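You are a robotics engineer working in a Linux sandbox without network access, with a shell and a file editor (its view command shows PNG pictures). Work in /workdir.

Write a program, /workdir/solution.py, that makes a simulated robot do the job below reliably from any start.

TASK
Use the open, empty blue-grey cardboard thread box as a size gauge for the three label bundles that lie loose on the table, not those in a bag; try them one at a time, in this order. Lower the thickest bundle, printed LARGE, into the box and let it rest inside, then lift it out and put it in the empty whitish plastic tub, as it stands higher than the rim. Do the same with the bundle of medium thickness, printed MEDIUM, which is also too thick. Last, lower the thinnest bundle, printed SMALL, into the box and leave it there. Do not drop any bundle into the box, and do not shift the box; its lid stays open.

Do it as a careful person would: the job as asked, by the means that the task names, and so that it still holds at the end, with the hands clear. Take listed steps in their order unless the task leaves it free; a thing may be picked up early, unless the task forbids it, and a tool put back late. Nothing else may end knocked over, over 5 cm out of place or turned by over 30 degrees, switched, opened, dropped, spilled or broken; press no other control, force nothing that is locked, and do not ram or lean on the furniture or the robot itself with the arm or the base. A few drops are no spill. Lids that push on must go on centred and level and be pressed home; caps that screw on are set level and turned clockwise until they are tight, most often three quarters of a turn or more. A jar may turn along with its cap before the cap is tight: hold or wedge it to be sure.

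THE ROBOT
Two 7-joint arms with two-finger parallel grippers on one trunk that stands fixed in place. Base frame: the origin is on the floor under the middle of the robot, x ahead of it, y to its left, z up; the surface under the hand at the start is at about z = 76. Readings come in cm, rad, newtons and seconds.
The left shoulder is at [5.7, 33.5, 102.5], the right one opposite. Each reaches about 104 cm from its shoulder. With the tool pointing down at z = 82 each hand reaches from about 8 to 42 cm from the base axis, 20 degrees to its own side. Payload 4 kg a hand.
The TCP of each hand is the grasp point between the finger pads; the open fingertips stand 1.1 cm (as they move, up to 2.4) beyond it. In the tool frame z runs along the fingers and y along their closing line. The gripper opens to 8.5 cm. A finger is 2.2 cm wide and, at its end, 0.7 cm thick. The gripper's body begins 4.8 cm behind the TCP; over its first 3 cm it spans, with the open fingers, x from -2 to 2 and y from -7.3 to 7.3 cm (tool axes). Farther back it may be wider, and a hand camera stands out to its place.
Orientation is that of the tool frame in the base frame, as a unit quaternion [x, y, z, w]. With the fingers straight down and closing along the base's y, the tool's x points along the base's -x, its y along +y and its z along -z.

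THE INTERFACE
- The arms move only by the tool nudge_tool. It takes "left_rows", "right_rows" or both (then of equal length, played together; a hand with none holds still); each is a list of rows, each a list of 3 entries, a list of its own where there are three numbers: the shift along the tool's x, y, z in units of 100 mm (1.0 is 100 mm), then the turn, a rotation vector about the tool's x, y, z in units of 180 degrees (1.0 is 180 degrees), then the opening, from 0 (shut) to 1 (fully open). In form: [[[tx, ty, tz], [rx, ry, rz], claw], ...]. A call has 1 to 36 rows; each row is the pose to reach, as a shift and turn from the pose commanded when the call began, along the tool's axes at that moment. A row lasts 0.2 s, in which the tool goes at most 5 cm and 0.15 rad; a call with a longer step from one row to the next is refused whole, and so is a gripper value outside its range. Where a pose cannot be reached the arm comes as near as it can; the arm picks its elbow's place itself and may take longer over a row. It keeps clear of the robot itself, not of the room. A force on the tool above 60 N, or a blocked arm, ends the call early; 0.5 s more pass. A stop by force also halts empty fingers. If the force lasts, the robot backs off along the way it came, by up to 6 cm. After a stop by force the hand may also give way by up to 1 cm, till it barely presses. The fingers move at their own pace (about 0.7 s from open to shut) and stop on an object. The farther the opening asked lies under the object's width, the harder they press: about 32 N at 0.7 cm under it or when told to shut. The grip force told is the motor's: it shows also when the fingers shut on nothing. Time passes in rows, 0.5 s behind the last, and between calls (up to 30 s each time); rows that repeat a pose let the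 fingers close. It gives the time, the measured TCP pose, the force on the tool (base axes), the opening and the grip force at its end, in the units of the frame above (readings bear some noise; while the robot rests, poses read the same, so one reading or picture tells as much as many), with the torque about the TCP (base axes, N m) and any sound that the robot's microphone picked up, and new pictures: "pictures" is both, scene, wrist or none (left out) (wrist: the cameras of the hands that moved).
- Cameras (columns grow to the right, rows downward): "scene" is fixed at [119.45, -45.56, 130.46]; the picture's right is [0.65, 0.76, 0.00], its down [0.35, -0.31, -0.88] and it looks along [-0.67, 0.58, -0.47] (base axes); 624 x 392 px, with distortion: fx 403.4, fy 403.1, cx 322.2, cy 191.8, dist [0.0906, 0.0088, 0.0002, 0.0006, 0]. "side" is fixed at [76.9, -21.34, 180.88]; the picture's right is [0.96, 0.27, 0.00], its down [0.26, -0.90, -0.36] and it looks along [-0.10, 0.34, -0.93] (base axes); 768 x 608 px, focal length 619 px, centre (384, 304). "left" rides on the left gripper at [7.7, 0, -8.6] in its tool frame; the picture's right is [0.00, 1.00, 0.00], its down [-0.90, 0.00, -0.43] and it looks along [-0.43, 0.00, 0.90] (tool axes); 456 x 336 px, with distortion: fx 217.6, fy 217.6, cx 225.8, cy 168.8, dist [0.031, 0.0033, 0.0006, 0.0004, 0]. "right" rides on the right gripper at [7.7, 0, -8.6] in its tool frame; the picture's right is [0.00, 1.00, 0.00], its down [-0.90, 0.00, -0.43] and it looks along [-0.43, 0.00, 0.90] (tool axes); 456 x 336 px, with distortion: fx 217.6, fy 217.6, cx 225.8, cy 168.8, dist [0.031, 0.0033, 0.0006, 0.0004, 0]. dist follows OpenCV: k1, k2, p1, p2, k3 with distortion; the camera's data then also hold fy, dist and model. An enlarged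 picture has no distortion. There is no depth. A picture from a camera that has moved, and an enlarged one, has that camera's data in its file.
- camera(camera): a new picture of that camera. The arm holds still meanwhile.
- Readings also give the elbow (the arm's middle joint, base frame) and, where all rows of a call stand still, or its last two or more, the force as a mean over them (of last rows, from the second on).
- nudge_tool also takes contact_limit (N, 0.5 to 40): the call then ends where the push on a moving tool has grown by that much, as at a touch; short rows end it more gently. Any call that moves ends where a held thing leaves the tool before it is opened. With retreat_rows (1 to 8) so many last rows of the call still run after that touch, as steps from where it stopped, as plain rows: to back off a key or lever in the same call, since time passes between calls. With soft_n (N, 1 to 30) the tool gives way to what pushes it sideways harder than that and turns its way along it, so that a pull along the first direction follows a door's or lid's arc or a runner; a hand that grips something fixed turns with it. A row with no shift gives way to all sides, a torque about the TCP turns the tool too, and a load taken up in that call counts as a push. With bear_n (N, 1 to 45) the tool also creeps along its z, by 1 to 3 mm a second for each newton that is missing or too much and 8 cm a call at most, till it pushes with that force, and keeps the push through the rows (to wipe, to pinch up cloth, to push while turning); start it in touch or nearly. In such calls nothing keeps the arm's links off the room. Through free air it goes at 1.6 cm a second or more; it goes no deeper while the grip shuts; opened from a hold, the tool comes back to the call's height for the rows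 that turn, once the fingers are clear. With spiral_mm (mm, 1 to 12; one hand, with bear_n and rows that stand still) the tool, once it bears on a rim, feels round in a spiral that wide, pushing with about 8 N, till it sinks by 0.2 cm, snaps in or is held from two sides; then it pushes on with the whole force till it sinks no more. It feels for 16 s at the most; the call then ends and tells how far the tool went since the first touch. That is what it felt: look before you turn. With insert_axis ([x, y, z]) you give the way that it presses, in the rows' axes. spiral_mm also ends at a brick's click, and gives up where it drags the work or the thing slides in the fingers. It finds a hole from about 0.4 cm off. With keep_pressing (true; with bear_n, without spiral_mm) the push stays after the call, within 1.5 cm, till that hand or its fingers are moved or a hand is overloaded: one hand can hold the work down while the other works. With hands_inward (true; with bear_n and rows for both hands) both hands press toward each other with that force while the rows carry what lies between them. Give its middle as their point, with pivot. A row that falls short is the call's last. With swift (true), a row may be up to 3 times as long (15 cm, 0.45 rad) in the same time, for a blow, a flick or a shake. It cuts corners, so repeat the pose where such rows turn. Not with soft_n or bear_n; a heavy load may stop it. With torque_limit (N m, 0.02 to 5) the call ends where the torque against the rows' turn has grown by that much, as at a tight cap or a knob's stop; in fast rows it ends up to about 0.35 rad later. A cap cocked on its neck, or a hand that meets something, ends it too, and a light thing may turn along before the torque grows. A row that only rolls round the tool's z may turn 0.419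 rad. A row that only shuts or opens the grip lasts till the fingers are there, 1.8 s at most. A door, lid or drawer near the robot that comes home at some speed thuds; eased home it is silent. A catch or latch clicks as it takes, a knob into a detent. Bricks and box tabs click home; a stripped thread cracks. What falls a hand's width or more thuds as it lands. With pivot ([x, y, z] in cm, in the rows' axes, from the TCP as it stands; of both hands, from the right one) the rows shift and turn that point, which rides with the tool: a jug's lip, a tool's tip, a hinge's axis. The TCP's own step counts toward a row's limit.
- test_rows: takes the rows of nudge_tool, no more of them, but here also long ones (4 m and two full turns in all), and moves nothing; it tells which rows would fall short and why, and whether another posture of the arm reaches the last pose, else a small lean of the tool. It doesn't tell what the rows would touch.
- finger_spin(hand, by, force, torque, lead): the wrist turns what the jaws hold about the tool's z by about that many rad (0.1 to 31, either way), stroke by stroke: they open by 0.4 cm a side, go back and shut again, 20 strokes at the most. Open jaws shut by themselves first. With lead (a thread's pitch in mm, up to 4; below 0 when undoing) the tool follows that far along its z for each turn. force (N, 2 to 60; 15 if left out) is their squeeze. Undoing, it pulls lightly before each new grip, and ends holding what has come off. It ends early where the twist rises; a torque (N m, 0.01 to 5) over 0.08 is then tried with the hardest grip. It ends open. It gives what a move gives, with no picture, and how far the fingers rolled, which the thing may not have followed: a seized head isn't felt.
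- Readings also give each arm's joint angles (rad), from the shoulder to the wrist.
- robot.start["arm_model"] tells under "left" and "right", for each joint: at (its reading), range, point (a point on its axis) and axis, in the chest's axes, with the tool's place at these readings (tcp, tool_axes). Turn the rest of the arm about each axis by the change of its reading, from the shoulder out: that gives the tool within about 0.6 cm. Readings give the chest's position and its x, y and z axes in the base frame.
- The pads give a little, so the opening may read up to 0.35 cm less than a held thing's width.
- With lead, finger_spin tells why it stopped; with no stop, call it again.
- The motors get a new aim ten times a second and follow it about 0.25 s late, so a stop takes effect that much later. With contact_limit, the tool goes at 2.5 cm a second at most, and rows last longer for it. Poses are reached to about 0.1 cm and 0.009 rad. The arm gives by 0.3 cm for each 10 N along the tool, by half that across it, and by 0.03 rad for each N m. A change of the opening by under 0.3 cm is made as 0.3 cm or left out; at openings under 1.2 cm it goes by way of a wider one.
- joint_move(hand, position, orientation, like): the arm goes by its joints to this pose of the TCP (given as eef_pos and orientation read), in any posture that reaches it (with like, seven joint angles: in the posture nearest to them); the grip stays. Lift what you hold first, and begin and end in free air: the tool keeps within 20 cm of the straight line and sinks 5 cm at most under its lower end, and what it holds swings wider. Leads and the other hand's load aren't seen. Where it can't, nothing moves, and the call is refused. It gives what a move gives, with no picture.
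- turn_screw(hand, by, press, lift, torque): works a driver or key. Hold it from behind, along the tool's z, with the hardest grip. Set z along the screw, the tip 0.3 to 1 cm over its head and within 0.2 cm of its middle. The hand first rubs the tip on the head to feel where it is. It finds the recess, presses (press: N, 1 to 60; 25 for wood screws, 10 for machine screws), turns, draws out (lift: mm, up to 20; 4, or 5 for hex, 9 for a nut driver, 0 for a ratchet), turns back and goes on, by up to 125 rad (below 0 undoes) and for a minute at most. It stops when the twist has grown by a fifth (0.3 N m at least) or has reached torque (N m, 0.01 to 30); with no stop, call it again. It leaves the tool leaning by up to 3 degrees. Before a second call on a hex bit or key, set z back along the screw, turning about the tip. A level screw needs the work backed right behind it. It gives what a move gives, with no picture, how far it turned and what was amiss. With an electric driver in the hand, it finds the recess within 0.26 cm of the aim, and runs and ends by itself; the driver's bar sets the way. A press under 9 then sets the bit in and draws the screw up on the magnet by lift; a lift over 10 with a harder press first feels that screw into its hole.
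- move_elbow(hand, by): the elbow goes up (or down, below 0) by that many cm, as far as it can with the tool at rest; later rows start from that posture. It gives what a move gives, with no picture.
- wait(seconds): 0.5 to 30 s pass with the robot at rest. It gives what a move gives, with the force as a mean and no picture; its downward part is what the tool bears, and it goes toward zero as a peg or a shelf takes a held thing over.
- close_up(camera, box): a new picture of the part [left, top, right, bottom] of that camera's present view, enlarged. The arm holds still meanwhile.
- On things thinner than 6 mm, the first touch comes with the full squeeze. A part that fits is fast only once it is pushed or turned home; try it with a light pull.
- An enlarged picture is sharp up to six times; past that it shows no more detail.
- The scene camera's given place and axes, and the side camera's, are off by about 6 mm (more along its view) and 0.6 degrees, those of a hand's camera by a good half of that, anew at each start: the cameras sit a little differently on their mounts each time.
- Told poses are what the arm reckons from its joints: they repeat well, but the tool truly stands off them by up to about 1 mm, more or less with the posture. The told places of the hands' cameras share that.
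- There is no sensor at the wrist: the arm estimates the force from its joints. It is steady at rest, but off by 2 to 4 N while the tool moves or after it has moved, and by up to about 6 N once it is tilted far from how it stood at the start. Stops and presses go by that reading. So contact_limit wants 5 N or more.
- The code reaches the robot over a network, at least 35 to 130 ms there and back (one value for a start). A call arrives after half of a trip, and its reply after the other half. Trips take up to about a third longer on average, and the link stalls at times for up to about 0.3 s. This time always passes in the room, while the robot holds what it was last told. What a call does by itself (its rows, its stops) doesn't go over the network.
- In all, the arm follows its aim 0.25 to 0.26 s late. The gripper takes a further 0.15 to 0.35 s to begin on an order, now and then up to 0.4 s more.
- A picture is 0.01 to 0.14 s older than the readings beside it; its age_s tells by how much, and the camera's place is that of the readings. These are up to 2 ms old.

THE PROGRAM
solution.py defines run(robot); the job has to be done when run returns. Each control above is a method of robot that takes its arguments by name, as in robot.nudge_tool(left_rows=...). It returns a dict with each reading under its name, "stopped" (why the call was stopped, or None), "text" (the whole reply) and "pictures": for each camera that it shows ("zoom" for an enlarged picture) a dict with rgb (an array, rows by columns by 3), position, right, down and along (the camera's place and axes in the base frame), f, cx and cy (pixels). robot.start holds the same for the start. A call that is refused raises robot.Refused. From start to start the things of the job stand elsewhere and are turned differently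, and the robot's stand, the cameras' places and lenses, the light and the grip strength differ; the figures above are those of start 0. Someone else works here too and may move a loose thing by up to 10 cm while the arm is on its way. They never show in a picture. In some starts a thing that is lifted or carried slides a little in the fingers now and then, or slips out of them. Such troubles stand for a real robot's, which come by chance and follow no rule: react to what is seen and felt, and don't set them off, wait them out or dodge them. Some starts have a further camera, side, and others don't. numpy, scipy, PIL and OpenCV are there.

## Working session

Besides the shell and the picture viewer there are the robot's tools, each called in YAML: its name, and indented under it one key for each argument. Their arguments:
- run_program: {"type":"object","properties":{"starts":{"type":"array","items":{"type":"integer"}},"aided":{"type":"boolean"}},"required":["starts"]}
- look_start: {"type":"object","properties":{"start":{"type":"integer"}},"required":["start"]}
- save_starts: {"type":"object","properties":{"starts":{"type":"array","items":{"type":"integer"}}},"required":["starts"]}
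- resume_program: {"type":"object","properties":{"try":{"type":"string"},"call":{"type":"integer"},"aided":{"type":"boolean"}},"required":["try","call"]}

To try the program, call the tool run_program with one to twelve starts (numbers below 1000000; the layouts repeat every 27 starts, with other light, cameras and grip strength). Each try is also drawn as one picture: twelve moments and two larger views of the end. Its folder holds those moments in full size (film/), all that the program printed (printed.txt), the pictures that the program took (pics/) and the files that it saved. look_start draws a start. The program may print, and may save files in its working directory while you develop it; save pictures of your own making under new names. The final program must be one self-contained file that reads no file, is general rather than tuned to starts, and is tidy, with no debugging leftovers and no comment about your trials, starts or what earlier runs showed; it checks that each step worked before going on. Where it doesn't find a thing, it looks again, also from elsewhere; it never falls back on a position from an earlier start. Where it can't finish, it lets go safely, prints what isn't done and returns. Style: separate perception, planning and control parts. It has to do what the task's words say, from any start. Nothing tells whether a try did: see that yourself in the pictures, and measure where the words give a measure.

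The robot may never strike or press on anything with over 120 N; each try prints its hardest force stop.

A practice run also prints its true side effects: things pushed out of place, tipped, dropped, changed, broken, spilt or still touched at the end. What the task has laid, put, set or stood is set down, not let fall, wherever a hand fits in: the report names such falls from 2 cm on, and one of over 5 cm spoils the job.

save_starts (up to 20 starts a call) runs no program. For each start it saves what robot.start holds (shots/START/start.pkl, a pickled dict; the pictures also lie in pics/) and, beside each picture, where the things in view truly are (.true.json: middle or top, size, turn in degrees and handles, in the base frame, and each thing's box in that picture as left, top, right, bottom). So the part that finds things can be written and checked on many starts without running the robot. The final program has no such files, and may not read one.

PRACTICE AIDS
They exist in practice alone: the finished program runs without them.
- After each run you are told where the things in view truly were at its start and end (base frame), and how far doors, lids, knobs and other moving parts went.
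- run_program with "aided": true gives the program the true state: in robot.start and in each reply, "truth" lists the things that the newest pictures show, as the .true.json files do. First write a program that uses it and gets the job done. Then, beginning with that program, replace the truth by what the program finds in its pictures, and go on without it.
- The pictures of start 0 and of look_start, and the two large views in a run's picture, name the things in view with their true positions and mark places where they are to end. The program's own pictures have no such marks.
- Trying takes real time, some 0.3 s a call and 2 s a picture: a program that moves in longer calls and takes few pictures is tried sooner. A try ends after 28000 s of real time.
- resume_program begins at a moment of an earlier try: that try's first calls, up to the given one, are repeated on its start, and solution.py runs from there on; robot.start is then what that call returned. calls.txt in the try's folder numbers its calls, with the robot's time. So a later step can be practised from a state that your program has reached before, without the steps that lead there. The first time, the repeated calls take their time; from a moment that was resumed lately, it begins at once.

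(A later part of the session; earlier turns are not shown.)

```bash
cd /workdir && cat src/c_planning.py
```

```text
# ======================================================================================
# Planning: which hand takes a bundle how, where it lets go, and by which way it goes
# ======================================================================================

APPROACH_PLAY = 2.0     # how much wider than a bundle the fingers stand when they go round it
RELEASE_PLAY = 0.9      # and when they let it go
TUB_MARGIN = 0.35       # least room between the hand and the tub
ROUTE_MARGIN = 2.5      # and between a travelling hand or its load and anything
STRAY = 10.0            # how far someone may have moved a loose thing


@dataclass(eq=False)
class Reach:
    """What one arm can reach, judged by where its wrist has to be and how it has to bend and roll."""
    side: float
    shoulder: np.ndarray
    upper_arm: float
    forearm: float
    wrist_to_tcp: float

    @classmethod
    def from_start(cls, start, hand):
        model = start["arm_model"][hand]
        chest = pose(start["chest position"], np.array(start["chest axes"]).T)
        shoulder, elbow, wrist = np.array(model["point"])[1::2]
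        lengths = np.linalg.norm([elbow - shoulder, wrist - elbow, wrist - model["tcp"]], axis=1)
        return cls(SIDES[hand], to_base(chest, shoulder), *lengths)

    @property
    def parking(self):
        """A pose high up on the arm's own side, where it is out of the way."""
        spot = np.array([42, self.side * 42, TABLE_Z + 36])
        return pose(spot, tool_axes(self.outward(spot) - self.side * rad(60)))

    def outward(self, point):
        """The azimuth from the shoulder to a point."""
        return azimuth_of(point - self.shoulder)

    def roll(self, tool):
        """The camera's heading from the outward direction, counted the way the last joint winds."""
        seam = self.side * rad(20)
        return wrap(heading_and_lean(tool[:3, :3])[0] - self.outward(tool[:3, 3]) + seam) - seam

    def posture(self, tool):
        """How much farther the arm could stretch, the wrist's bend with the elbow up, and its least bend.

        The least bend is that over all places of the elbow; near 0 the wrist may flip over.
        """
        to_wrist = tool[:3, 3] - self.wrist_to_tcp * tool[:3, 2] - self.shoulder
        distance = np.linalg.norm(to_wrist)
        cosine = (distance ** 2 + self.forearm ** 2 - self.upper_arm ** 2) / (2 * distance * self.forearm)
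        spread = np.arccos(np.clip(cosine, -1, 1))
        slope = np.arcsin(to_wrist[2] / distance) - spread
        forearm = np.cos(slope) * direction(azimuth_of(to_wrist)) + np.sin(slope) * UP
        bend, off_line = np.arccos(np.clip([forearm @ tool[:3, 2], to_wrist @ tool[:3, 2] / distance], -1, 1))
        return self.upper_arm + self.forearm - distance, bend, off_line - spread

    def strain(self, tool):
        """0 for an easy pose, more near a limit, infinite beyond."""
        stretch, bend, least_bend = self.posture(tool)
        roll = abs(self.roll(tool))
        if stretch < 0.4 or least_bend < 0.25 or bend > 1.85 or roll > rad(140):
            return np.inf
        return (0.15 * max(3 - stretch, 0) + 3 * max(1 - stretch, 0)
                + 2 * max(0.5 - least_bend, 0) + 2 * max(bend - 1.65, 0) + 0.1 * roll ** 2)

    def raised(self, tool, z):
        """The pose over another at height z, drawn toward the shoulder where the arm is too short."""
        tool = shifted(tool, max(z - tool[2, 3], 0) * UP)
        lack = max(0.8 - self.posture(tool)[0], 0)
        return shifted(tool, -1.1 * lack * direction(self.outward(tool[:3, 3])))

    def between(self, start, end, shares):
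        """Poses on the straight way between two, rolling the way that the last joint can go."""
        rolls = self.roll(start), self.roll(end)
        leans = [heading_and_lean(tool[:3, :3])[1] for tool in (start, end)]
        poses = []
        for share in shares:
            position = start[:3, 3] + share * (end[:3, 3] - start[:3, 3])
            heading = rolls[0] + share * (rolls[1] - rolls[0]) + self.outward(position)
            poses.append(pose(position, tool_axes(heading, leans[0] + share * (leans[1] - leans[0]))))
        return poses

    def viewpoint(self, target, distance, roll=0.0, lean=rad(25), aside=np.zeros(3)):
        """A pose whose camera looks at a target, shifted by `aside`, and leant otherwise if the arm needs it."""
        outward = self.outward(target)
        options = []
        for extra in rad(np.arange(-44, 45, 2)):
            axes = tool_axes(outward + roll, (lean + extra) * direction(outward))
            tool = pose(target + aside - axes @ (CAMERA_PLACE + distance * CAMERA_AXIS), axes)
            options.append((min(self.strain(tool), 100) + abs(extra), tool))
        return min(options, key=lambda option: option[0])[1]

    def viewpoints_round(self, target, distance):
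        """Looks from the left, from before or beyond, and from the right; none has the target behind the fingers."""
        outward = direction(self.outward(target))
        left, back = 0.28 * distance * np.cross(UP, outward), -0.13 * distance * outward
        first, last = (self.viewpoint(target, distance, aside=back + side) for side in (left, -left))
        middle = max((self.viewpoint(target, distance, lean=rad(lean), aside=back) for lean in (0, 45)),
                     key=lambda tool: np.linalg.norm(2 * tool[:3, 2] - first[:3, 2] - last[:3, 2]))
        return [first, middle, last]


@dataclass
class Scene:
    """What is known of the table."""
    box: Box
    tub: Tub
    bundles: dict
    clutter: np.ndarray = None

    def set_clutter(self, table, heights):
        """Keep the distance to whatever stands on the table besides the things of the job."""
        known = np.linalg.norm((table - self.tub.centre)[..., :2], axis=-1) < Tub.RADIUS + 3
        known |= self.box.distance(table + UP * (self.box.centre[2] + 1 - TABLE_Z)) < 4.5
        for bundle in self.bundles.values():
            known |= bundle.distance(table) < 1.8
        free = np.where(known, 0, heights)[..., None] <= np.arange(0.5, 25)
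        self.clutter = ndimage.distance_transform_edt(free) - 0.5

    def clutter_distance(self, points):
        cells = np.round(points - [*WORK_AREA[0], TABLE_Z + 0.5]).astype(int)
        cells = np.clip(cells, 0, np.array(self.clutter.shape) - 1)
        return self.clutter[cells[..., 0], cells[..., 1], cells[..., 2]]

    def other_bundles(self, without):
        return [bundle for name, bundle in self.bundles.items() if name != without]

    def distance(self, points, without=None):
        """Distance from points to the table, the box, the tub and the bundles but one."""
        things = [self.box, self.tub] + self.other_bundles(without)
        return np.min([points[..., 2] - TABLE_Z] + [thing.distance(points) for thing in things], axis=0)

    def move_tub(self, tub):
        """Take note of the tub's new place; what lies in it has gone along."""
        for name, bundle in self.bundles.items():
            if self.tub.surrounds(bundle.centre):
                self.bundles[name] = Bundle(name, shifted(bundle.frame, tub.centre - self.tub.centre))
        self.tub = tub

    def fallen(self, bundle):
        """Where to look first for a bundle that has fallen: straight under where it was."""
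        over_box = np.all(np.abs(to_local(self.box.frame, bundle.centre)[:2]) < [Box.HALF_LENGTH, Box.HALF_WIDTH])
        spot = np.append(bundle.centre[:2], self.box.floor if over_box else TABLE_Z)
        return Bundle(bundle.name, flat_frames(bundle.name, spot, [azimuth_of(bundle.frame[:3, 0])])[0])

    def seat_in_tub(self, without):
        """The middle of the tub's floor, or of the top of what lies on it."""
        for other in self.other_bundles(without):
            if self.tub.surrounds(other.centre):
                return np.append(other.centre[:2], other.top)
        return np.append(self.tub.centre[:2], self.tub.floor)


@dataclass
class Grasp:
    """A way of holding a bundle: its pose in the tool frame, and its width between the fingers."""
    hold: np.ndarray
    width: float
    cost: float

    def tool_for(self, frame):
        return frame @ np.linalg.inv(self.hold)


@dataclass
class Carry:
    """One pick and one place by one hand; `withdraw` is the direction in which the hand leaves."""
    hand: str
    grasp: Grasp
    pick: np.ndarray
    place: np.ndarray
    withdraw: np.ndarray
    cost: float


def grasps_of(bundle):
    """Grasps from above, leant about the closing line, at the middle or at an end, deep or shallow."""
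    upright = np.abs(bundle.frame[2, :3]).argmax()
    height = 2 * bundle.half[upright]
    for closing in set(range(3)) - {upright}:
        width, room = 2 * bundle.half[closing], bundle.half[3 - upright - closing] - 1.2
        for sign, lean in itertools.product((1, -1), rad(np.arange(-22.5, 46, 7.5))):
            across = sign * bundle.frame[:3, closing]
            ahead = np.cross(UP, across)
            axes = tool_axes(azimuth_of(ahead), lean * ahead)
            deepest = height - 0.4 - 1.1 * abs(np.sin(lean))
            bites = {min(2.3, deepest), min(1.4, deepest)}
            for bite, offset in itertools.product(bites, {0, max(room, 0), -max(room, 0)}):
                tip = bundle.centre + (offset + bite / 2 * np.tan(lean)) * ahead + (height / 2 - bite) * UP
                tool = pose(tip - fingertip(width) * axes[:, 2], axes)
                cost = (1.5 * lean ** 2 + 0.15 * abs(offset) + 0.4 * max(1.8 - bite, 0) + 3 * max(1.0 - bite, 0)
                        + 0.6 * (width > Bundle.WIDTH))
                yield Grasp(np.linalg.inv(tool) @ bundle.frame, width, cost)


def hand_cost(scene, reach, tool, gaps, name):
    """The cost of standing at a pose and going straight up from it; infinite where that can't be done."""
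    cost = max(reach.strain(tool), reach.strain(shifted(tool, 3.5 * UP)))
    if cost == np.inf:
        return cost
    points = to_base(tool, np.vstack([hand_points(round(gap, 1)) for gap in gaps]))
    room = scene.distance(points, without=name)
    if room.min() < 0.25:
        return np.inf
    body_room = room[np.linalg.norm(points - tool[:3, 3], axis=1) > 4.5].min()
    clutter = scene.clutter_distance(points[::3])
    return (cost + 0.5 * max(2.5 - body_room, 0) + 6 * max(0.9 - body_room, 0)
            + 0.5 * max(2.5 - clutter.min(), 0) + 10 * np.mean(clutter < 0.5))


def pick_cost(scene, reach, bundle, grasp):
    gaps = (grasp.width, grasp.width + approach_play(scene, bundle))
    return grasp.cost + hand_cost(scene, reach, grasp.tool_for(bundle.frame), gaps, bundle.name)


def approach_play(scene, bundle):
    """The fingers open less where there is little room beside the bundle."""
    others = [np.linalg.norm(other.centre - bundle.centre) for other in scene.other_bundles(bundle.name)]
    cramped = scene.box.distance(bundle.centre) < 6 or min(others, default=np.inf) < 7.5
    return 0.6 * APPROACH_PLAY if cramped else APPROACH_PLAY


def flat_frames(name, spot, yaws, print_down=False):
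    """A bundle lying flat on a spot, at each of some yaws."""
    axes = np.diag([1.0, -1.0, -1.0]) if print_down else np.eye(3)
    return [pose(spot + UP * Bundle.THICKNESS[name] / 2, turn(UP * yaw) @ axes) for yaw in yaws]


def cheapest(options, limit=np.inf):
    """The best of (lower bound, function giving the full Carry) pairs, working out as few as need be."""
    best = None
    for bound, complete in sorted(options, key=lambda option: option[0]):
        if bound >= limit:
            break
        carry = complete()
        if carry.cost < limit:
            best, limit = carry, carry.cost
    return best


def plan_to_frames(scene, reaches, bundle, frames, limit=np.inf):
    """The best carry that sets a bundle down in one of the given poses, or None."""
    def complete(hand, grasp, pick, place, picking):
        gaps = (grasp.width, grasp.width + RELEASE_PLAY)
        return Carry(hand, grasp, pick, place, UP, picking() + hand_cost(scene, reaches[hand], place, gaps, bundle.name))

    options = []
    for (hand, reach), grasp in itertools.product(reaches.items(), grasps_of(bundle)):
        pick = grasp.tool_for(bundle.frame)
        bound = grasp.cost + reach.strain(pick)
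        if bound >= limit:
            continue
        picking = functools.cache(functools.partial(pick_cost, scene, reach, bundle, grasp))
        for frame in frames:
            place = grasp.tool_for(frame)
            if place[2, 2] < -0.6:
                options.append((bound + reach.strain(place), functools.partial(complete, hand, grasp, pick, place, picking)))
    return cheapest(options, limit)


def plan_to_box(scene, reaches, bundle, limit=np.inf):
    """Into the middle of the box, lying flat and roughly along it, so that the fingers have room."""
    yaws = azimuth_of(scene.box.frame[:3, 0]) + rad(np.add.outer([0, 180], [-15, 0, 15]).ravel())
    spot = np.append(scene.box.centre[:2], scene.box.floor)
    frames = flat_frames(bundle.name, spot, yaws)
    if not bundle.lies_flat:
        frames += flat_frames(bundle.name, spot, yaws, print_down=True)
    return plan_to_frames(scene, reaches, bundle, frames, limit)


@functools.lru_cache(maxsize=8)
def poses_in_tub(reach, centre):
    """For several leans, the deepest reachable poses at which the hand fits into the tub's mouth."""
    tub = Tub(np.array(centre))
    points = np.vstack([hand_points(gap) for gap in (Bundle.WIDTH, Bundle.WIDTH + RELEASE_PLAY)])
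    outward = reach.outward(tub.centre)
    poses = []
    for lean, ahead in itertools.product(rad(np.arange(-10, 46, 5)), np.arange(-2, 1.6, 0.5)):
        axes = tool_axes(outward, lean * direction(outward))
        mouth = pose(tub.centre + ahead * direction(outward), axes)
        placed, deepest = to_base(mouth, points), None
        for depth in np.arange(1, 7, 0.25):
            if tub.distance(placed + depth * axes[:, 2]).min() < TUB_MARGIN:
                break
            deepest = shifted(mouth, depth * axes[:, 2])
        if deepest is not None and max(reach.strain(shifted(deepest, -back * axes[:, 2])) for back in (0, 12)) < np.inf:
            poses.append(deepest)
    return np.reshape(poses, (-1, 4, 4))


def release_in_tub(scene, poses, grasp, name):
    """Among the hand's poses, the one that lays a bundle down most gently: (cost, pose)."""
    tub, half = scene.tub, Bundle.size_of(name) / 2
    *middle, support = scene.seat_in_tub(without=name)
    frames = poses @ grasp.hold
    corners = np.einsum("nij,kj->nki", frames[:, :3, :3], block_corners(half)) + frames[:, None, :3, 3]
    fingers = poses[:, :3, 2]
    too_deep = np.maximum(support - corners[..., 2].min(axis=1), 0) / -fingers[:, 2]
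    way = corners - (too_deep[:, None] + np.arange(0, 10, 0.5)[:, None, None])[..., None] * fingers[:, None]
    level = np.abs(frames[:, 2, 2])
    fall = frames[:, 2, 3] - too_deep * fingers[:, 2] - half[2] - support
    off_middle = np.linalg.norm((frames[:, :3, 3] - too_deep[:, None] * fingers)[:, :2] - middle, axis=1)
    cost = 0.5 * fall + 1.2 * np.maximum(fall - 1.8, 0) + 0.1 * off_middle ** 2
    cost[(tub.distance(way).min(axis=(0, 2)) < 0.6) | (level < np.cos(rad(41)))] = np.inf
    best = cost.argmin()
    return cost[best], shifted(poses[best], -too_deep[best] * fingers[best])


def plan_to_tub(scene, reaches, bundle, limit=np.inf):
    """As far down into the tub as the hand fits, onto its floor or onto what lies there."""
    def complete(hand, grasp, placing, place):
        cost = pick_cost(scene, reaches[hand], bundle, grasp) + placing + reaches[hand].strain(place)
        return Carry(hand, grasp, grasp.tool_for(bundle.frame), place, -place[:3, 2], cost)

    options = []
    for hand, reach in reaches.items():
        poses = poses_in_tub(reach, tuple(scene.tub.centre))
        for grasp in grasps_of(bundle):
            bound = grasp.cost + reach.strain(grasp.tool_for(bundle.frame))
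            if bound < limit and len(poses) and grasp.width <= Bundle.WIDTH:
                placing, place = release_in_tub(scene, poses, grasp, bundle.name)
                options.append((bound + placing, functools.partial(complete, hand, grasp, placing, place)))
    return cheapest(options, limit)


def free_spot(scene, reaches, bundle):
    """A spot of bare table that both hands reach with ease, with room all round it."""
    table = grid(*WORK_AREA, 2.0, TABLE_Z)
    ring = table + 3 * UP
    things = [scene.box, scene.tub] + scene.other_bundles(bundle.name)
    room = np.min([scene.clutter_distance(table)] + [thing.distance(ring) for thing in things], axis=0)
    room[np.linalg.norm((table - scene.tub.centre)[..., :2], axis=-1) < Tub.RADIUS] = 0
    awkward = np.max([np.abs(np.linalg.norm((table - reach.shoulder)[..., :2], axis=-1) - 60) for reach in reaches.values()], axis=0)
    score = np.minimum(room, 13) - 0.6 * np.maximum(awkward - 7, 0) - 0.08 * np.linalg.norm(table - bundle.centre, axis=-1)
    return table[np.unravel_index(score.argmax(), score.shape)]


def plan_to_free_spot(scene, reaches, hand, load):
    """The tool's pose that lays a bundle, held as it is, on bare table."""
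    reach = reaches[hand]
    spot = free_spot(scene, reaches, scene.bundles[load.name])
    places = []
    for roll, lean in itertools.product(rad(np.arange(-90, 91, 15)), rad(np.arange(-22.5, 46, 7.5))):
        heading = reach.outward(spot) + roll
        axes = tool_axes(heading, lean * direction(heading))
        corners = load.corners @ axes.T
        place = pose(spot - np.append(corners.mean(axis=0)[:2], corners[:, 2].min()), axes)
        places.append((min(reach.strain(place), 100) + 2 * corners[:, 2].mean() - 2 * corners[:, 2].min(), place))
    return min(places, key=lambda option: option[0])[1]


def plan_step(scene, reaches, bundle, plan_to_goal, detour_cost):
    """The next carry toward a goal and whether it gets there.

    Where no single grasp serves well, the bundle is first laid on the table, turned so that one does.
    """
    direct = plan_to_goal(scene, reaches, bundle)
    best, limit = direct, direct.cost if direct else np.inf
    if limit < detour_cost + 0.5:
        return direct, True
    spot = free_spot(scene, reaches, bundle)
    for yaw in rad(np.arange(0, 180, 30)):
        frames = flat_frames(bundle.name, spot, (yaw, yaw + np.pi))
        onward = plan_to_goal(scene, reaches, Bundle(bundle.name, frames[0]), limit - detour_cost)
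        if onward is None:
            continue
        if not bundle.lies_flat:
            frames += flat_frames(bundle.name, spot, (yaw, yaw + np.pi), print_down=True)
        first = plan_to_frames(scene, reaches, bundle, frames, limit - detour_cost - onward.cost)
        if first:
            best, limit = first, first.cost + detour_cost + onward.cost
    return best, best is direct


def plan_route(scene, reach, start, goal, points, without):
    """The lowest poses over a start and a goal between which `points` of the tool frame pass clear of all things."""
    for z in min(start[2, 3], goal[2, 3]) + np.arange(0, 24, 1.5):
        ends = reach.raised(start, z), reach.raised(goal, z)
        swept = np.array([to_base(tool, points) for tool in reach.between(*ends, np.linspace(0, 1, 30))])
        room = [scene.distance(swept, without), scene.clutter_distance(swept), scene.tub.distance(swept, STRAY)]
        if np.min(room) > ROUTE_MARGIN:
            break
    return ends
```

```bash
cd /workdir && cat src/d_control.py src/z_debug.py dev.py show.py slides.py moves.py ed.py; ./build.sh
```

```text
# ======================================================================================
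# Control: moving an arm, feeling for a touch, gripping and taking pictures
# ======================================================================================

class Setback(Exception):
    """A step went wrong, and may be tried again after a new look."""


class Unfinished(Exception):
    """The job can't be carried on."""


class Arm:
    """One arm with its gripper and its camera."""
    MAX_ROWS = 36
    SQUEEZE = 1.0           # how far under a bundle's width the fingers are told to go
    TOUCH = 6.0             # N

    def __init__(self, robot, hand):
        self.robot, self.hand = robot, hand
        self.reach = Reach.from_start(robot.start, hand)
        self.readings = robot.start
        self.opening = FULL_GAP
        self.mount = np.eye(4)
        self.load = None    # the bundle in the fingers, in the tool frame
        self.lost = None    # the bundle that has just slipped out, where it was then

    @property
    def tool(self):
        rotation = Rotation.from_quat(self.readings[f"{self.hand}_orientation"])
        return pose(self.readings[f"{self.hand}_eef_pos"], rotation.as_matrix())

    @property
    def gap(self):
        return float(np.clip(self.readings[f"{self.hand}_finger_gap"], 0, FULL_GAP))

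    @property
    def carried(self):
        return Bundle(self.load.name, self.tool @ self.load.frame)

    @property
    def points(self):
        """Points on the hand and on its load, in the tool frame."""
        points = hand_points(round(self.gap, 1))[::4]
        return np.vstack([points, self.load.corners]) if self.load else points

    def is_at(self, goal, within=0.35):
        apart = np.linalg.inv(self.tool) @ goal
        return np.linalg.norm(apart[:3, 3]) < within and np.linalg.norm(turn_vector(apart[:3, :3])) < within / 18

    @property
    def is_wound_up(self):
        """Whether the wrist has flipped over, or a rolling joint is near its end."""
        joints = np.array(self.readings[f"{self.hand}_joint angles"])
        return joints[5] < 0 or np.abs(joints[::2]).max() > 2.95

    def unwind(self):
        """Go by the joints to a high pose, in the posture that the plans count on: elbow up, wrist bent down."""
        spot = np.array([55, self.reach.side * 28, TABLE_Z + 34])
        outward = self.reach.outward(spot)
        orientation = Rotation.from_matrix(tool_axes(outward, rad(15) * direction(outward))).as_quat()
        self.readings = self.robot.joint_move(hand=self.hand, position=spot.tolist(), orientation=orientation.tolist(),
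                                              like=[-self.reach.side * outward, 0.3, 0, 1.4, 0, 1.2, 0])

    def play(self, poses, **options):
        """Go through poses, one in a row; tells whether the arm was stopped on the way."""
        tool = self.tool
        rows = [[(to_local(tool, step[:3, 3]) / 10).tolist(),
                 (turn_vector(tool[:3, :3].T @ step[:3, :3]) / np.pi).tolist(),
                 self.opening / FULL_GAP] for step in poses]
        self.readings = self.robot.nudge_tool(**{f"{self.hand}_rows": rows}, **options)
        if self.load and self.gap < self.opening + 0.35 * self.SQUEEZE:
            self.lost, self.load = self.carried, None
            raise Setback(f"{self.lost.name} has slipped out of the fingers")
        return bool(self.readings["stopped"])

    def move(self, goal):
        """Go straight to a pose through free air, easing in and out."""
        stride, swing = (3.0, 0.11) if self.load else (4.4, 0.135)
        way = self.reach.between(self.tool, goal, np.linspace(0, 1, 11))
        pace = max(max(np.linalg.norm(b[:3, 3] - a[:3, 3]) / stride,
                       np.linalg.norm(turn_vector(a[:3, :3].T @ b[:3, :3])) / swing) for a, b in zip(way, way[1:]))
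        count = int(np.ceil(15 * pace)) + 1
        if count > self.MAX_ROWS:
            self.move(way[5])
            self.move(goal)
        elif pace > 0.003:
            shares = np.linspace(0, 1, count + 1)[1:]
            if self.play(self.reach.between(self.tool, goal, shares ** 2 * (3 - 2 * shares))):
                raise Setback(f"the {self.hand} arm was stopped: {self.readings['stopped']}")

    def feel(self, goal, creep=0.0):
        """Go straight to a nearby pose, the last `creep` cm very slowly; tells whether a touch ended it."""
        length = np.linalg.norm(goal[:3, 3] - self.tool[:3, 3])
        slow = np.arange(0, min(creep, length), 0.1)
        to_go = np.concatenate([slow, np.arange(0.1 * len(slow), length + 0.01, 0.4)])[::-1]
        way = self.reach.between(self.tool, goal, 1 - to_go / max(length, 0.01))
        for first in range(0, len(way), self.MAX_ROWS):
            if self.play(way[first:first + self.MAX_ROWS], contact_limit=self.TOUCH):
                return True
            if not self.is_at(way[:first + self.MAX_ROWS][-1], 1.5):
                raise Setback(f"the {self.hand} arm falls short")
        return False

    def set_opening(self, opening):
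        self.load, self.lost, self.opening = None, None, min(opening, FULL_GAP)
        self.play([self.tool])

    def grip(self, name, grasp):
        """Shut the fingers on a bundle, and check by their gap that they have it."""
        self.set_opening(grasp.width - self.SQUEEZE)
        if abs(self.gap - grasp.width) > 0.45:
            raise Setback(f"the fingers stopped at {self.gap:.1f} cm, not on {name}")
        self.load = Bundle(name, grasp.hold)

    def look(self):
        """A view from the hand's camera, once the arm has come to rest."""
        self.readings = self.robot.wait(seconds=0.5)
        hiders = [np.array([(x, y, z) for x in span for y, z in polygon]) for span, polygon in hand_parts(self.gap)[:7]]
        if self.load:
            hiders.append(to_base(self.load.frame, block_corners(self.load.half + 0.5)))
        picture = self.robot.camera(camera=self.hand)["pictures"][self.hand]
        return View(picture, self.mount, [to_base(self.tool, corners) for corners in hiders])


# ---------------- development only ----------------
import pickle, time, traceback
_LOG = []
_trace = open("trace.txt", "w")
def _note(*a):
    print(*a, file=_trace, flush=True)
_look, _play, _run, _plan_step = Arm.look, Arm.play, run, plan_step
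def _truth(reply):
    return [{k: t.get(k) for k in ("name", "centre", "size", "yaw")} for t in reply.get("truth", []) or []
            if t["name"].startswith(("bundle", "top thread", "spare"))]
class _Spy:
    def __init__(self, robot):
        self._r = robot; self.calls = 0
    def __getattr__(self, k):
        v = getattr(self._r, k)
        if k in ("camera", "nudge_tool", "wait", "joint_move", "move_elbow"):
            def f(**kw):
                self.calls += 1
                self.last = v(**kw)
                return self.last
            return f
        return v
def _callers():
    return [f.name for f in traceback.extract_stack()[:-2] if f.name not in ("persist", "<lambda>", "run", "<module>", "carry_out", "_run_code", "_run_module_as_main", "run_path", "_run_module_code")][-4:]
def look(self):
    view = _look(self)
    r = self.robot.last
    _LOG.append(dict(n=len(_LOG), call=self.robot.calls, tag=_callers(), hand=self.hand, pic=r["pictures"][self.hand], tool=self.tool, gap=self.gap,
                     mount=self.mount, load=self.load and (self.load.name, self.load.frame), truth=_truth(r)))
    _note(self.robot.calls, "look", len(_LOG) - 1, self.hand, [(t["name"].split()[-2], t["centre"], t["yaw"]) for t in _LOG[-1]["truth"]])
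    return view
def play(self, poses, **o):
    try:
        return _play(self, poses, **o)
    finally:
        r = self.readings; t = self.tool; g = poses[-1]
        _note(self.robot.calls, "t%.0f" % r["time_s"], self.hand[0], "/".join(_callers()[-3:]), len(poses), np.round(t[:3, 3], 2),
              "err %.2f %.1f" % (np.linalg.norm(t[:3, 3] - g[:3, 3]), np.degrees(np.linalg.norm(turn_vector(t[:3, :3].T @ g[:3, :3])))),
              "gap", r[self.hand + "_finger_gap"], "F", r[self.hand + "_wrist_force"], "J", np.round(r[self.hand + "_joint angles"], 1).tolist(), "lb %.2f" % self.reach.posture(t)[2], r["stopped"] or "", r.get("sound") or "",
              *[l for l in r["text"].splitlines() if "sound" in l.lower() or "short" in l.lower()])
def plan_step(scene, reaches, bundle, goal, cost):
    t0 = time.process_time()
    c, final = _plan_step(scene, reaches, bundle, goal, cost)
    _note("PLAN", bundle.name, goal.__name__, np.round(bundle.centre, 2), "yaw %.0f" % np.degrees(azimuth_of(bundle.frame[:3, 1])), bundle.lies_flat, final,
          c and (c.hand, "cost %.2f" % c.cost, c.grasp.width, "lean %.0f %.0f" % tuple(np.degrees(np.arcsin(x[2, 0])) for x in (c.pick, c.place)), np.round(c.place[:3, 3], 1)),
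          "box", np.round(scene.box.centre, 2), "tub", np.round(scene.tub.centre, 2), "%.1fs" % (time.process_time() - t0))
    return c, final
_print_in_tub = print_in_tub
def print_in_tub(views, tub):
    r = _print_in_tub(views, tub)
    _note("PRINT", r)
    return r
_let_go = Job.let_go
def let_go(self, arm, way_out):
    if self.scene.tub.surrounds(arm.tool[:3, 3]):
        arm.look()
    _let_go(self, arm, way_out)
Job.let_go = let_go
Arm.look, Arm.play = look, play
def run(robot):
    try:
        _run(_Spy(robot))
    finally:
        pickle.dump(_LOG, open("log.pkl", "wb"))
import sys,pickle,time,glob
exec(''.join(open(f).read() for f in sorted(glob.glob('/workdir/src/[a-e]_*.py'))))
from PIL import Image
np.set_printoptions(precision=2,suppress=True,linewidth=200)
def mkview(l,mount=None):
    hiders=[np.array([(x,y,z) for x in span for y,z in poly]) for span,poly in hand_parts(l['gap'])[:7]]
    if l['load']: hiders.append(to_base(l['load'][1],block_corners(Bundle.size_of(l['load'][0])/2+0.5)))
    return View(l['pic'],l['mount'] if mount is None else mount,[to_base(l['tool'],c) for c in hiders])
def load(run,recal=False):
    path=sorted(glob.glob(f'/workdir/runs/{run}*/log.pkl'),key=len)[0]
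    log=pickle.load(open(path,'rb'))
    for h in SIDES:
        own=[l for l in log if l['hand']==h]
        later=[l['mount'] for l in own if not np.allclose(l['mount'],np.eye(4))]
        m=later[0] if later and not recal else calibrate_mount([mkview(l,np.eye(4)) for l in own[:5]])
        for l in own: l['view']=mkview(l,m)
    return log
def tr(l,key):
    for t in l['truth']:
        if key in t['name'] and 'lid' not in t['name']: return t
def sheet(imgs,name,cols=3,scale=1):
    imgs=[np.dstack([i]*3) if i.ndim==2 else i for i in imgs]
    imgs=[np.clip(np.nan_to_num(i)*255,0,255).astype(np.uint8) if i.dtype!=np.uint8 else i for i in imgs]
    h=max(i.shape[0] for i in imgs); w=max(i.shape[1] for i in imgs); rows=-(-len(imgs)//cols)
    S=np.zeros((h*rows,w*cols,3),np.uint8)
    for k,i in enumerate(imgs): S[k//cols*h:k//cols*h+i.shape[0],k%cols*w:k%cols*w+i.shape[1]]=i
    if scale!=1: S=cv2.resize(S,None,fx=scale,fy=scale,interpolation=cv2.INTER_CUBIC if scale>1 else cv2.INTER_AREA)
    Image.fromarray(S).save('/workdir/v/'+name+'.png')
def draw(l,pts,col=(255,0,0),img=None):
    img=l['pic']['rgb'].copy() if img is None else img
    for p in l['view'].project(pts):
        if 0<=p[0]<455 and 0<=p[1]<335: img[int(round(p[1])),int(round(p[0]))]=col
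    return img
def pairs(L,NV=3):
    i=0
    while i<len(L)-1:
        l=L[i]
        if l['tag'][-2:]==['locate_bundle','look_at']:
            V=[x['view'] for x in L[i:i+NV]]; mid=(V[0].frame[:3,3]+V[-1].frame[:3,3])/2
            ts=[(n,tr(l,n)) for n in Bundle.THICKNESS if tr(l,n)]
            nm,t=min(ts,key=lambda e:np.linalg.norm((e[1]['centre']-mid)[:2]))
            yield l,V,nm,Bundle(nm,pose(t['centre'],turn(UP*rad((t['yaw'] or 0)+90))))
            i+=NV-1
        i+=1
import sys,re
run,a,b=sys.argv[1],int(sys.argv[2]),int(sys.argv[3]); keys=sys.argv[4:]
n=0
for line in open(f'/workdir/runs/{run}/trace.txt'):
    m=re.match(r'(\d+) ',line)
    if m: n=int(m.group(1))
    if not a<=n<=b: continue
    m=re.match(r'(\d+) look (\d+) \w+ (\[.*\])',line)
    if m: print(m.group(1),'look',m.group(2),*[f'{k} {c} {y}' for k,c,y in eval(m.group(3)) if k in keys])
    else:
        line=line.rstrip().replace('stopped in row','STOP').replace('np.float64','').replace('the force on the tool changed by as much as was asked','touch')
        line=re.sub(r'; the commanded pose.*','',line); line=re.sub(r' +',' ',line)
        print(line[:260])
from dev import *
for path in sorted(sum((glob.glob(f'runs/{a}*/log.pkl') for a in sys.argv[1:]),[])):
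    log=pickle.load(open(path,'rb')); row=[]
    for l in log:
        if l['load'] and tr(l,l['load'][0]):
            c=(l['tool']@l['load'][1])[:3,3]; d=to_local(l['tool'],np.array(tr(l,l['load'][0])['centre']))-to_local(l['tool'],c)
            row.append('%s%d(%.1f %.1f %.1f)'%(l['load'][0][0],l['n'],*d))
    print(path[5:16],*row)
import sys,re,glob
for run in sys.argv[1:]:
  for f in sorted(glob.glob(f'/workdir/runs/{run}*/trace.txt')):
    print('==',f.split('/')[3]); last={}; since=[]
    for line in open(f):
        m=re.match(r'(\d+) look \d+ \w+ (\[.*\])',line)
        if m:
            for n,c,y in eval(m.group(2)):
                if n in('thread','spare'):
                    if n in last and (last[n]!=(c,y)): print('  ',m.group(1),n,last[n],'->',c,y,'after',since)
                    last[n]=(c,y)
            since=[]
        elif line[0].isdigit():
            t=line.split()[3]
            if 'travel' not in t: since.append('/'.join(t.split('/')[-2:]))
def sub(p,*pairs):
    p='/workdir/src/'+p; s=open(p).read()
    for a,b in zip(pairs[::2],pairs[1::2]):
        assert s.count(a)==1,(p,a,s.count(a))
        s=s.replace(a,b)
    open(p,'w').write(s)
def between(p,a,b,new):
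    p='/workdir/src/'+p; s=open(p).read()
    i=s.index(a); j=s.index(b,i) if b else len(s)
    open(p,'w').write(s[:i]+new+s[j:])
1566 solution.py
```

run_program:
  starts: [9,14,15,17,18,19,20,21,22,23]
  aided: true

```text
start 9: the program ran to its end; ended at 558 s after 320 calls; force stops 0; side effects: none; picture: runs/014_start9/film.png
truly, at the start (base frame, cm): bundle of 200 LARGE labels middle [34.1, -6.0, 77.6], turned 31.0 degrees; top thread box middle [76.6, -19.8, 82.4], turned -89.0 degrees; spare tub middle [73.1, 6.6, 81.9], turned -46.0 degrees; bundle of 150 MEDIUM labels middle [47.6, 22.4, 77.2], turned -90.0 degrees; bundle of 100 SMALL labels middle [51.1, 10.2, 76.8], turned 12.0 degrees; ribbon end of the tied rolls middle [32.5, -31.1, 83.7], its own corners [[37.2, -27.5, 82.7], [27.2, -29.4, 80.8], [26.7, -28.9, 84.2], [37.2, -27.5, 86.2]], 53% lying open; tied label rolls middle [31.7, -26.3, 81.6], turned -90.0 degrees; concrete weight middle [43.2, 36.1, 78.6], turned -90.0 degrees; care label middle [45.6, -19.6, 78.1], its own corners [[42.7, -21.1, 77.5], [45.5, -22.9, 78.4], [48.5, -18.2, 78.6], [45.7, -16.3, 77.8]], 100% lying open; size label middle [46.8, -18.9, 78.2], its own corners [[43.9, -17.5, 77.3], [44.3, -21.0, 77.8], [49.7, -20.3, 79.0], [49.3, -16.8, 78.7]], 100% lying open; care label middle [44.9, -20.5, 77.9], its own corners [[44.2, -17.3, 77.5], [41.9, -19.8, 76.8], [45.6, -23.7, 78.4], [47.9, -21.2, 79.0]], 100% lying open; care label middle [47.2, -18.4, 78.0], its own corners [[50.2, -17.2, 78.5], [47.5, -15.1, 77.8], [44.1, -19.5, 77.6], [46.8, -21.6, 78.3]], 100% lying open; size label middle [44.4, -22.3, 78.1], its own corners [[41.5, -21.0, 77.1], [42.0, -24.5, 77.6], [47.3, -23.5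, 79.0], [46.8, -20.1, 78.6]], 100% lying open; care label middle [44.6, -18.7, 77.4], its own corners [[47.6, -17.6, 78.1], [45.1, -15.4, 77.3], [41.5, -19.8, 76.7], [44.1, -22.0, 77.5]], 100% lying open; size label middle [44.8, -23.8, 78.3], its own corners [[46.2, -20.7, 78.3], [42.8, -21.4, 77.2], [43.5, -26.8, 78.6], [46.8, -26.1, 79.4]], 100% lying open; care label middle [46.5, -16.9, 76.9], its own corners [[47.7, -19.8, 78.0], [49.7, -17.2, 76.8], [45.2, -13.9, 76.1], [43.2, -16.6, 77.0]], 100% lying open
truly, at the end (base frame, cm): bundle of 200 LARGE labels middle [73.7, 7.0, 78.0], turned 122.0 degrees; top thread box middle [76.8, -19.8, 82.4], turned -88.0 degrees; spare tub middle [73.1, 6.6, 81.9], turned -46.0 degrees; bundle of 150 MEDIUM labels middle [74.0, 7.2, 80.8], turned 121.0 degrees; bundle of 100 SMALL labels middle [76.6, -19.8, 82.4], turned -73.0 degrees; ribbon end of the tied rolls middle [32.5, -31.1, 83.7], its own corners [[37.2, -27.5, 82.7], [27.2, -29.4, 80.8], [26.7, -28.9, 84.2], [37.2, -27.5, 86.2]], 53% lying open; fourth label of the ribbon middle [43.1, -50.7, 80.9], its own corners [[40.9, -48.7, 80.1], [40.5, -52.2, 80.1], [45.3, -52.8, 80.3], [45.7, -49.3, 80.3]], 99% lying open; label tub middle [52.3, -44.2, 81.9], turned -90.0 degrees; concrete weight middle [43.3, 37.0, 78.6], turned -91.0 degrees; label roll middle [43.1, -50.7, 78.7], turned -97.0 degrees; care label middle [45.9, -32.8, 78.6], its own corners [[49.0, -32.1, 79.7], [46.5, -29.7, 79.5], [42.9, -33.5, 77.4], [45.4, -35.9, 77.7]], 100% lying open; size label middle [48.1, -35.2, 78.0], its own corners [[45.0, -36.2, 77.6], [47.8, -38.0, 76.4], [51.2, -34.1, 78.3], [48.5, -32.4, 79.9]], 100% lying open; brand label middle [43.3, -36.4, 77.1], its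 own corners [[40.2, -35.6, 76.3], [41.4, -38.9, 76.1], [46.4, -37.1, 77.9], [45.2, -33.9, 78.2]], 100% lying open; third label of the ribbon middle [45.2, -51.0, 77.8], its own corners [[45.8, -49.3, 80.3], [45.3, -52.8, 80.3], [43.2, -52.5, 76.0], [43.7, -49.1, 76.0]], 54% lying open; brand label middle [41.8, -35.4, 76.8], its own corners [[43.6, -38.2, 76.9], [45.0, -35.1, 77.8], [40.1, -32.6, 76.7], [38.6, -35.7, 76.1]], 100% lying open; care label middle [49.4, -29.1, 79.4], its own corners [[51.0, -26.2, 79.1], [47.5, -26.3, 79.3], [47.7, -31.9, 79.8], [51.2, -31.8, 79.5]], 100% lying open
truly, parts that move: middle thread box lid turns from 0 (shut) to 150 (open) degrees: -0 at the start, -0 to -0 on the way, -0 at the end; top thread box lid turns from 0 (shut) to 150 (open) degrees: 150 at the start, 150 to 150 on the way, 150 at the end; bottom thread box lid turns from 0 (shut) to 150 (open) degrees: -0 at the start, -0 to -0 on the way, -0 at the end
LARGE rests in the box, its top 1.1 cm above the rim
LARGE lies in the tub
MEDIUM no longer lies where it was seen
the fingers touched something over MEDIUM
the fingers touched something over MEDIUM
the fingers touched something over MEDIUM
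the fingers touched something over MEDIUM
MEDIUM rests in the box, its top 0.3 cm above the rim
MEDIUM lies in the tub
SMALL rests in the box, its top 0.5 cm below the rim
Done: LARGE and MEDIUM are in the tub, SMALL is in the box

start 14: the program ran to its end; ended at 428 s after 255 calls; force stops 0; side effects: none; picture: runs/014_start14/film.png
truly, at the start (base frame, cm): bundle of 200 LARGE labels middle [51.9, -0.2, 77.6], turned -86.0 degrees; top thread box middle [76.6, -19.8, 82.4], turned -89.0 degrees; spare tub middle [73.6, 11.3, 81.9], turned 166.0 degrees; bundle of 150 MEDIUM labels middle [42.2, 23.8, 77.2], turned -14.0 degrees; bundle of 100 SMALL labels middle [33.3, -6.2, 76.8], turned 125.0 degrees; ribbon end of the tied rolls middle [32.5, -31.1, 83.7], its own corners [[37.2, -27.5, 82.7], [27.2, -29.4, 80.8], [26.7, -28.9, 84.2], [37.2, -27.5, 86.2]], 53% lying open; tied label rolls middle [31.7, -26.3, 81.6], turned -90.0 degrees; care label middle [47.5, -27.7, 79.5], its own corners [[50.3, -25.9, 79.4], [47.1, -24.4, 79.4], [44.7, -29.4, 79.6], [47.9, -30.9, 79.7]], 100% lying open; care label middle [45.6, -19.6, 78.1], its own corners [[42.7, -21.1, 77.5], [45.5, -22.9, 78.4], [48.5, -18.2, 78.6], [45.7, -16.3, 77.8]], 100% lying open; size label middle [47.7, -24.8, 78.7], its own corners [[50.7, -26.1, 78.9], [50.1, -22.6, 78.4], [44.7, -23.7, 78.1], [45.3, -27.0, 78.8]], 100% lying open; size label middle [44.4, -22.3, 78.1], its own corners [[41.5, -21.0, 77.1], [42.0, -24.5, 77.6], [47.3, -23.5, 79.0], [46.8, -20.1, 78.6]], 100% lying open; size label middle [44.8, -23.8, 78.3], its own corners [[46.2, -20.7, 78.3], [42.8, -21.4, 77.2], [43.5, -26.8, 78.6], [46.8, -26.1, 79.4]], 100% lying open; care label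 middle [47.5, -24.8, 78.6], its own corners [[46.4, -27.9, 78.9], [49.8, -27.1, 79.1], [48.7, -21.7, 78.2], [45.3, -22.5, 78.0]], 100% lying open; size label middle [46.8, -18.9, 78.2], its own corners [[43.9, -17.5, 77.3], [44.3, -21.0, 77.8], [49.7, -20.3, 79.0], [49.3, -16.8, 78.7]], 100% lying open; care label middle [44.9, -20.5, 77.9], its own corners [[44.2, -17.3, 77.5], [41.9, -19.8, 76.8], [45.6, -23.7, 78.4], [47.9, -21.2, 79.0]], 100% lying open; care label middle [44.9, -26.4, 78.5], its own corners [[42.2, -28.0, 77.5], [44.8, -29.7, 78.8], [47.7, -24.9, 79.4], [44.9, -23.2, 78.0]], 100% lying open
truly, at the end (base frame, cm): bundle of 200 LARGE labels middle [74.2, 11.0, 78.0], turned -109.0 degrees; top thread box middle [76.7, -19.7, 82.4], turned -89.0 degrees; spare tub middle [73.6, 11.3, 81.9], turned 166.0 degrees; bundle of 150 MEDIUM labels middle [75.0, 12.2, 80.8], turned -56.0 degrees; bundle of 100 SMALL labels middle [76.7, -19.7, 82.4], turned 106.0 degrees; ribbon end of the tied rolls middle [32.5, -31.1, 83.7], its own corners [[37.2, -27.5, 82.7], [27.2, -29.4, 80.8], [26.7, -28.9, 84.2], [37.2, -27.5, 86.2]], 53% lying open; fourth label of the ribbon middle [43.1, -50.7, 80.9], its own corners [[40.9, -48.7, 80.1], [40.5, -52.2, 80.1], [45.3, -52.8, 80.3], [45.7, -49.3, 80.3]], 99% lying open; label tub middle [52.3, -44.2, 81.9], turned -90.0 degrees; concrete weight middle [43.2, 36.1, 78.6], turned -90.0 degrees; label roll middle [43.1, -50.7, 78.7], turned -97.0 degrees; care label middle [45.9, -32.8, 78.6], its own corners [[49.0, -32.1, 79.7], [46.5, -29.7, 79.5], [42.9, -33.5, 77.4], [45.4, -35.9, 77.7]], 100% lying open; size label middle [48.1, -35.2, 78.0], its own corners [[45.0, -36.2, 77.6], [47.8, -38.0, 76.4],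 [51.2, -34.1, 78.3], [48.5, -32.4, 79.9]], 100% lying open; brand label middle [43.3, -36.4, 77.1], its own corners [[40.2, -35.6, 76.3], [41.4, -38.9, 76.1], [46.4, -37.1, 77.9], [45.2, -33.9, 78.2]], 100% lying open; third label of the ribbon middle [45.2, -51.0, 77.8], its own corners [[45.8, -49.3, 80.3], [45.3, -52.8, 80.3], [43.2, -52.5, 76.0], [43.7, -49.1, 76.0]], 54% lying open; brand label middle [41.8, -35.4, 76.8], its own corners [[43.6, -38.2, 76.9], [45.0, -35.1, 77.8], [40.1, -32.6, 76.7], [38.6, -35.7, 76.1]], 100% lying open; care label middle [49.4, -29.1, 79.4], its own corners [[51.0, -26.2, 79.1], [47.5, -26.3, 79.3], [47.7, -31.9, 79.8], [51.2, -31.8, 79.5]], 100% lying open
truly, parts that move: middle thread box lid turns from 0 (shut) to 150 (open) degrees: -0 at the start, -0 to -0 on the way, -0 at the end; top thread box lid turns from 0 (shut) to 150 (open) degrees: 150 at the start, 150 to 150 on the way, 150 at the end; bottom thread box lid turns from 0 (shut) to 150 (open) degrees: -0 at the start, -0 to -0 on the way, -0 at the end
LARGE no longer lies where it was seen
LARGE rests in the box, its top 1.1 cm above the rim
LARGE lies in the tub
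MEDIUM rests in the box, its top 0.4 cm above the rim
MEDIUM lies in the tub
SMALL rests in the box, its top 0.4 cm below the rim
Done: LARGE and MEDIUM are in the tub, SMALL is in the box

start 15: the program ran to its end; ended at 540 s after 316 calls; force stops 0; side effects: none; picture: runs/014_start15/film.png
truly, at the start (base frame, cm): bundle of 200 LARGE labels middle [65.4, -0.5, 77.6], turned -2.0 degrees; top thread box middle [76.6, -19.8, 82.4], turned -89.0 degrees; spare tub middle [79.7, 12.1, 81.9], turned 32.0 degrees; bundle of 150 MEDIUM labels middle [51.0, 24.2, 77.2], turned -132.0 degrees; bundle of 100 SMALL labels middle [35.3, 17.1, 76.8], turned 125.0 degrees; tied label rolls middle [31.7, -26.3, 81.6], turned -90.0 degrees; ribbon end of the tied rolls middle [32.5, -31.1, 83.7], its own corners [[37.2, -27.5, 82.7], [27.2, -29.4, 80.8], [26.7, -28.9, 84.2], [37.2, -27.5, 86.2]], 53% lying open; care label middle [45.6, -19.6, 78.1], its own corners [[42.7, -21.1, 77.5], [45.5, -22.9, 78.4], [48.5, -18.2, 78.6], [45.7, -16.3, 77.8]], 100% lying open; size label middle [46.8, -18.9, 78.2], its own corners [[43.9, -17.5, 77.3], [44.3, -21.0, 77.8], [49.7, -20.3, 79.0], [49.3, -16.8, 78.7]], 100% lying open; care label middle [47.2, -18.4, 78.0], its own corners [[50.2, -17.2, 78.5], [47.5, -15.1, 77.8], [44.1, -19.5, 77.6], [46.8, -21.6, 78.3]], 100% lying open; care label middle [44.9, -20.5, 77.9], its own corners [[44.2, -17.3, 77.5], [41.9, -19.8, 76.8], [45.6, -23.7, 78.4], [47.9, -21.2, 79.0]], 100% lying open; care label middle [44.6, -18.7, 77.4], its own corners [[47.6, -17.6, 78.1], [45.1, -15.4, 77.3], [41.5, -19.8, 76.7], [44.1, -22.0, 77.5]], 100% lying open; size label middle [44.4, -22.3, 78.1], its own corners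 [[41.5, -21.0, 77.1], [42.0, -24.5, 77.6], [47.3, -23.5, 79.0], [46.8, -20.1, 78.6]], 100% lying open; size label middle [44.8, -23.8, 78.3], its own corners [[46.2, -20.7, 78.3], [42.8, -21.4, 77.2], [43.5, -26.8, 78.6], [46.8, -26.1, 79.4]], 100% lying open; care label middle [46.5, -16.9, 76.9], its own corners [[47.7, -19.8, 78.0], [49.7, -17.2, 76.8], [45.2, -13.9, 76.1], [43.2, -16.6, 77.0]], 100% lying open; size label middle [43.3, -21.6, 76.9], its own corners [[40.6, -23.3, 76.0], [43.6, -24.9, 76.8], [46.0, -19.9, 77.8], [43.0, -18.3, 76.8]], 100% lying open
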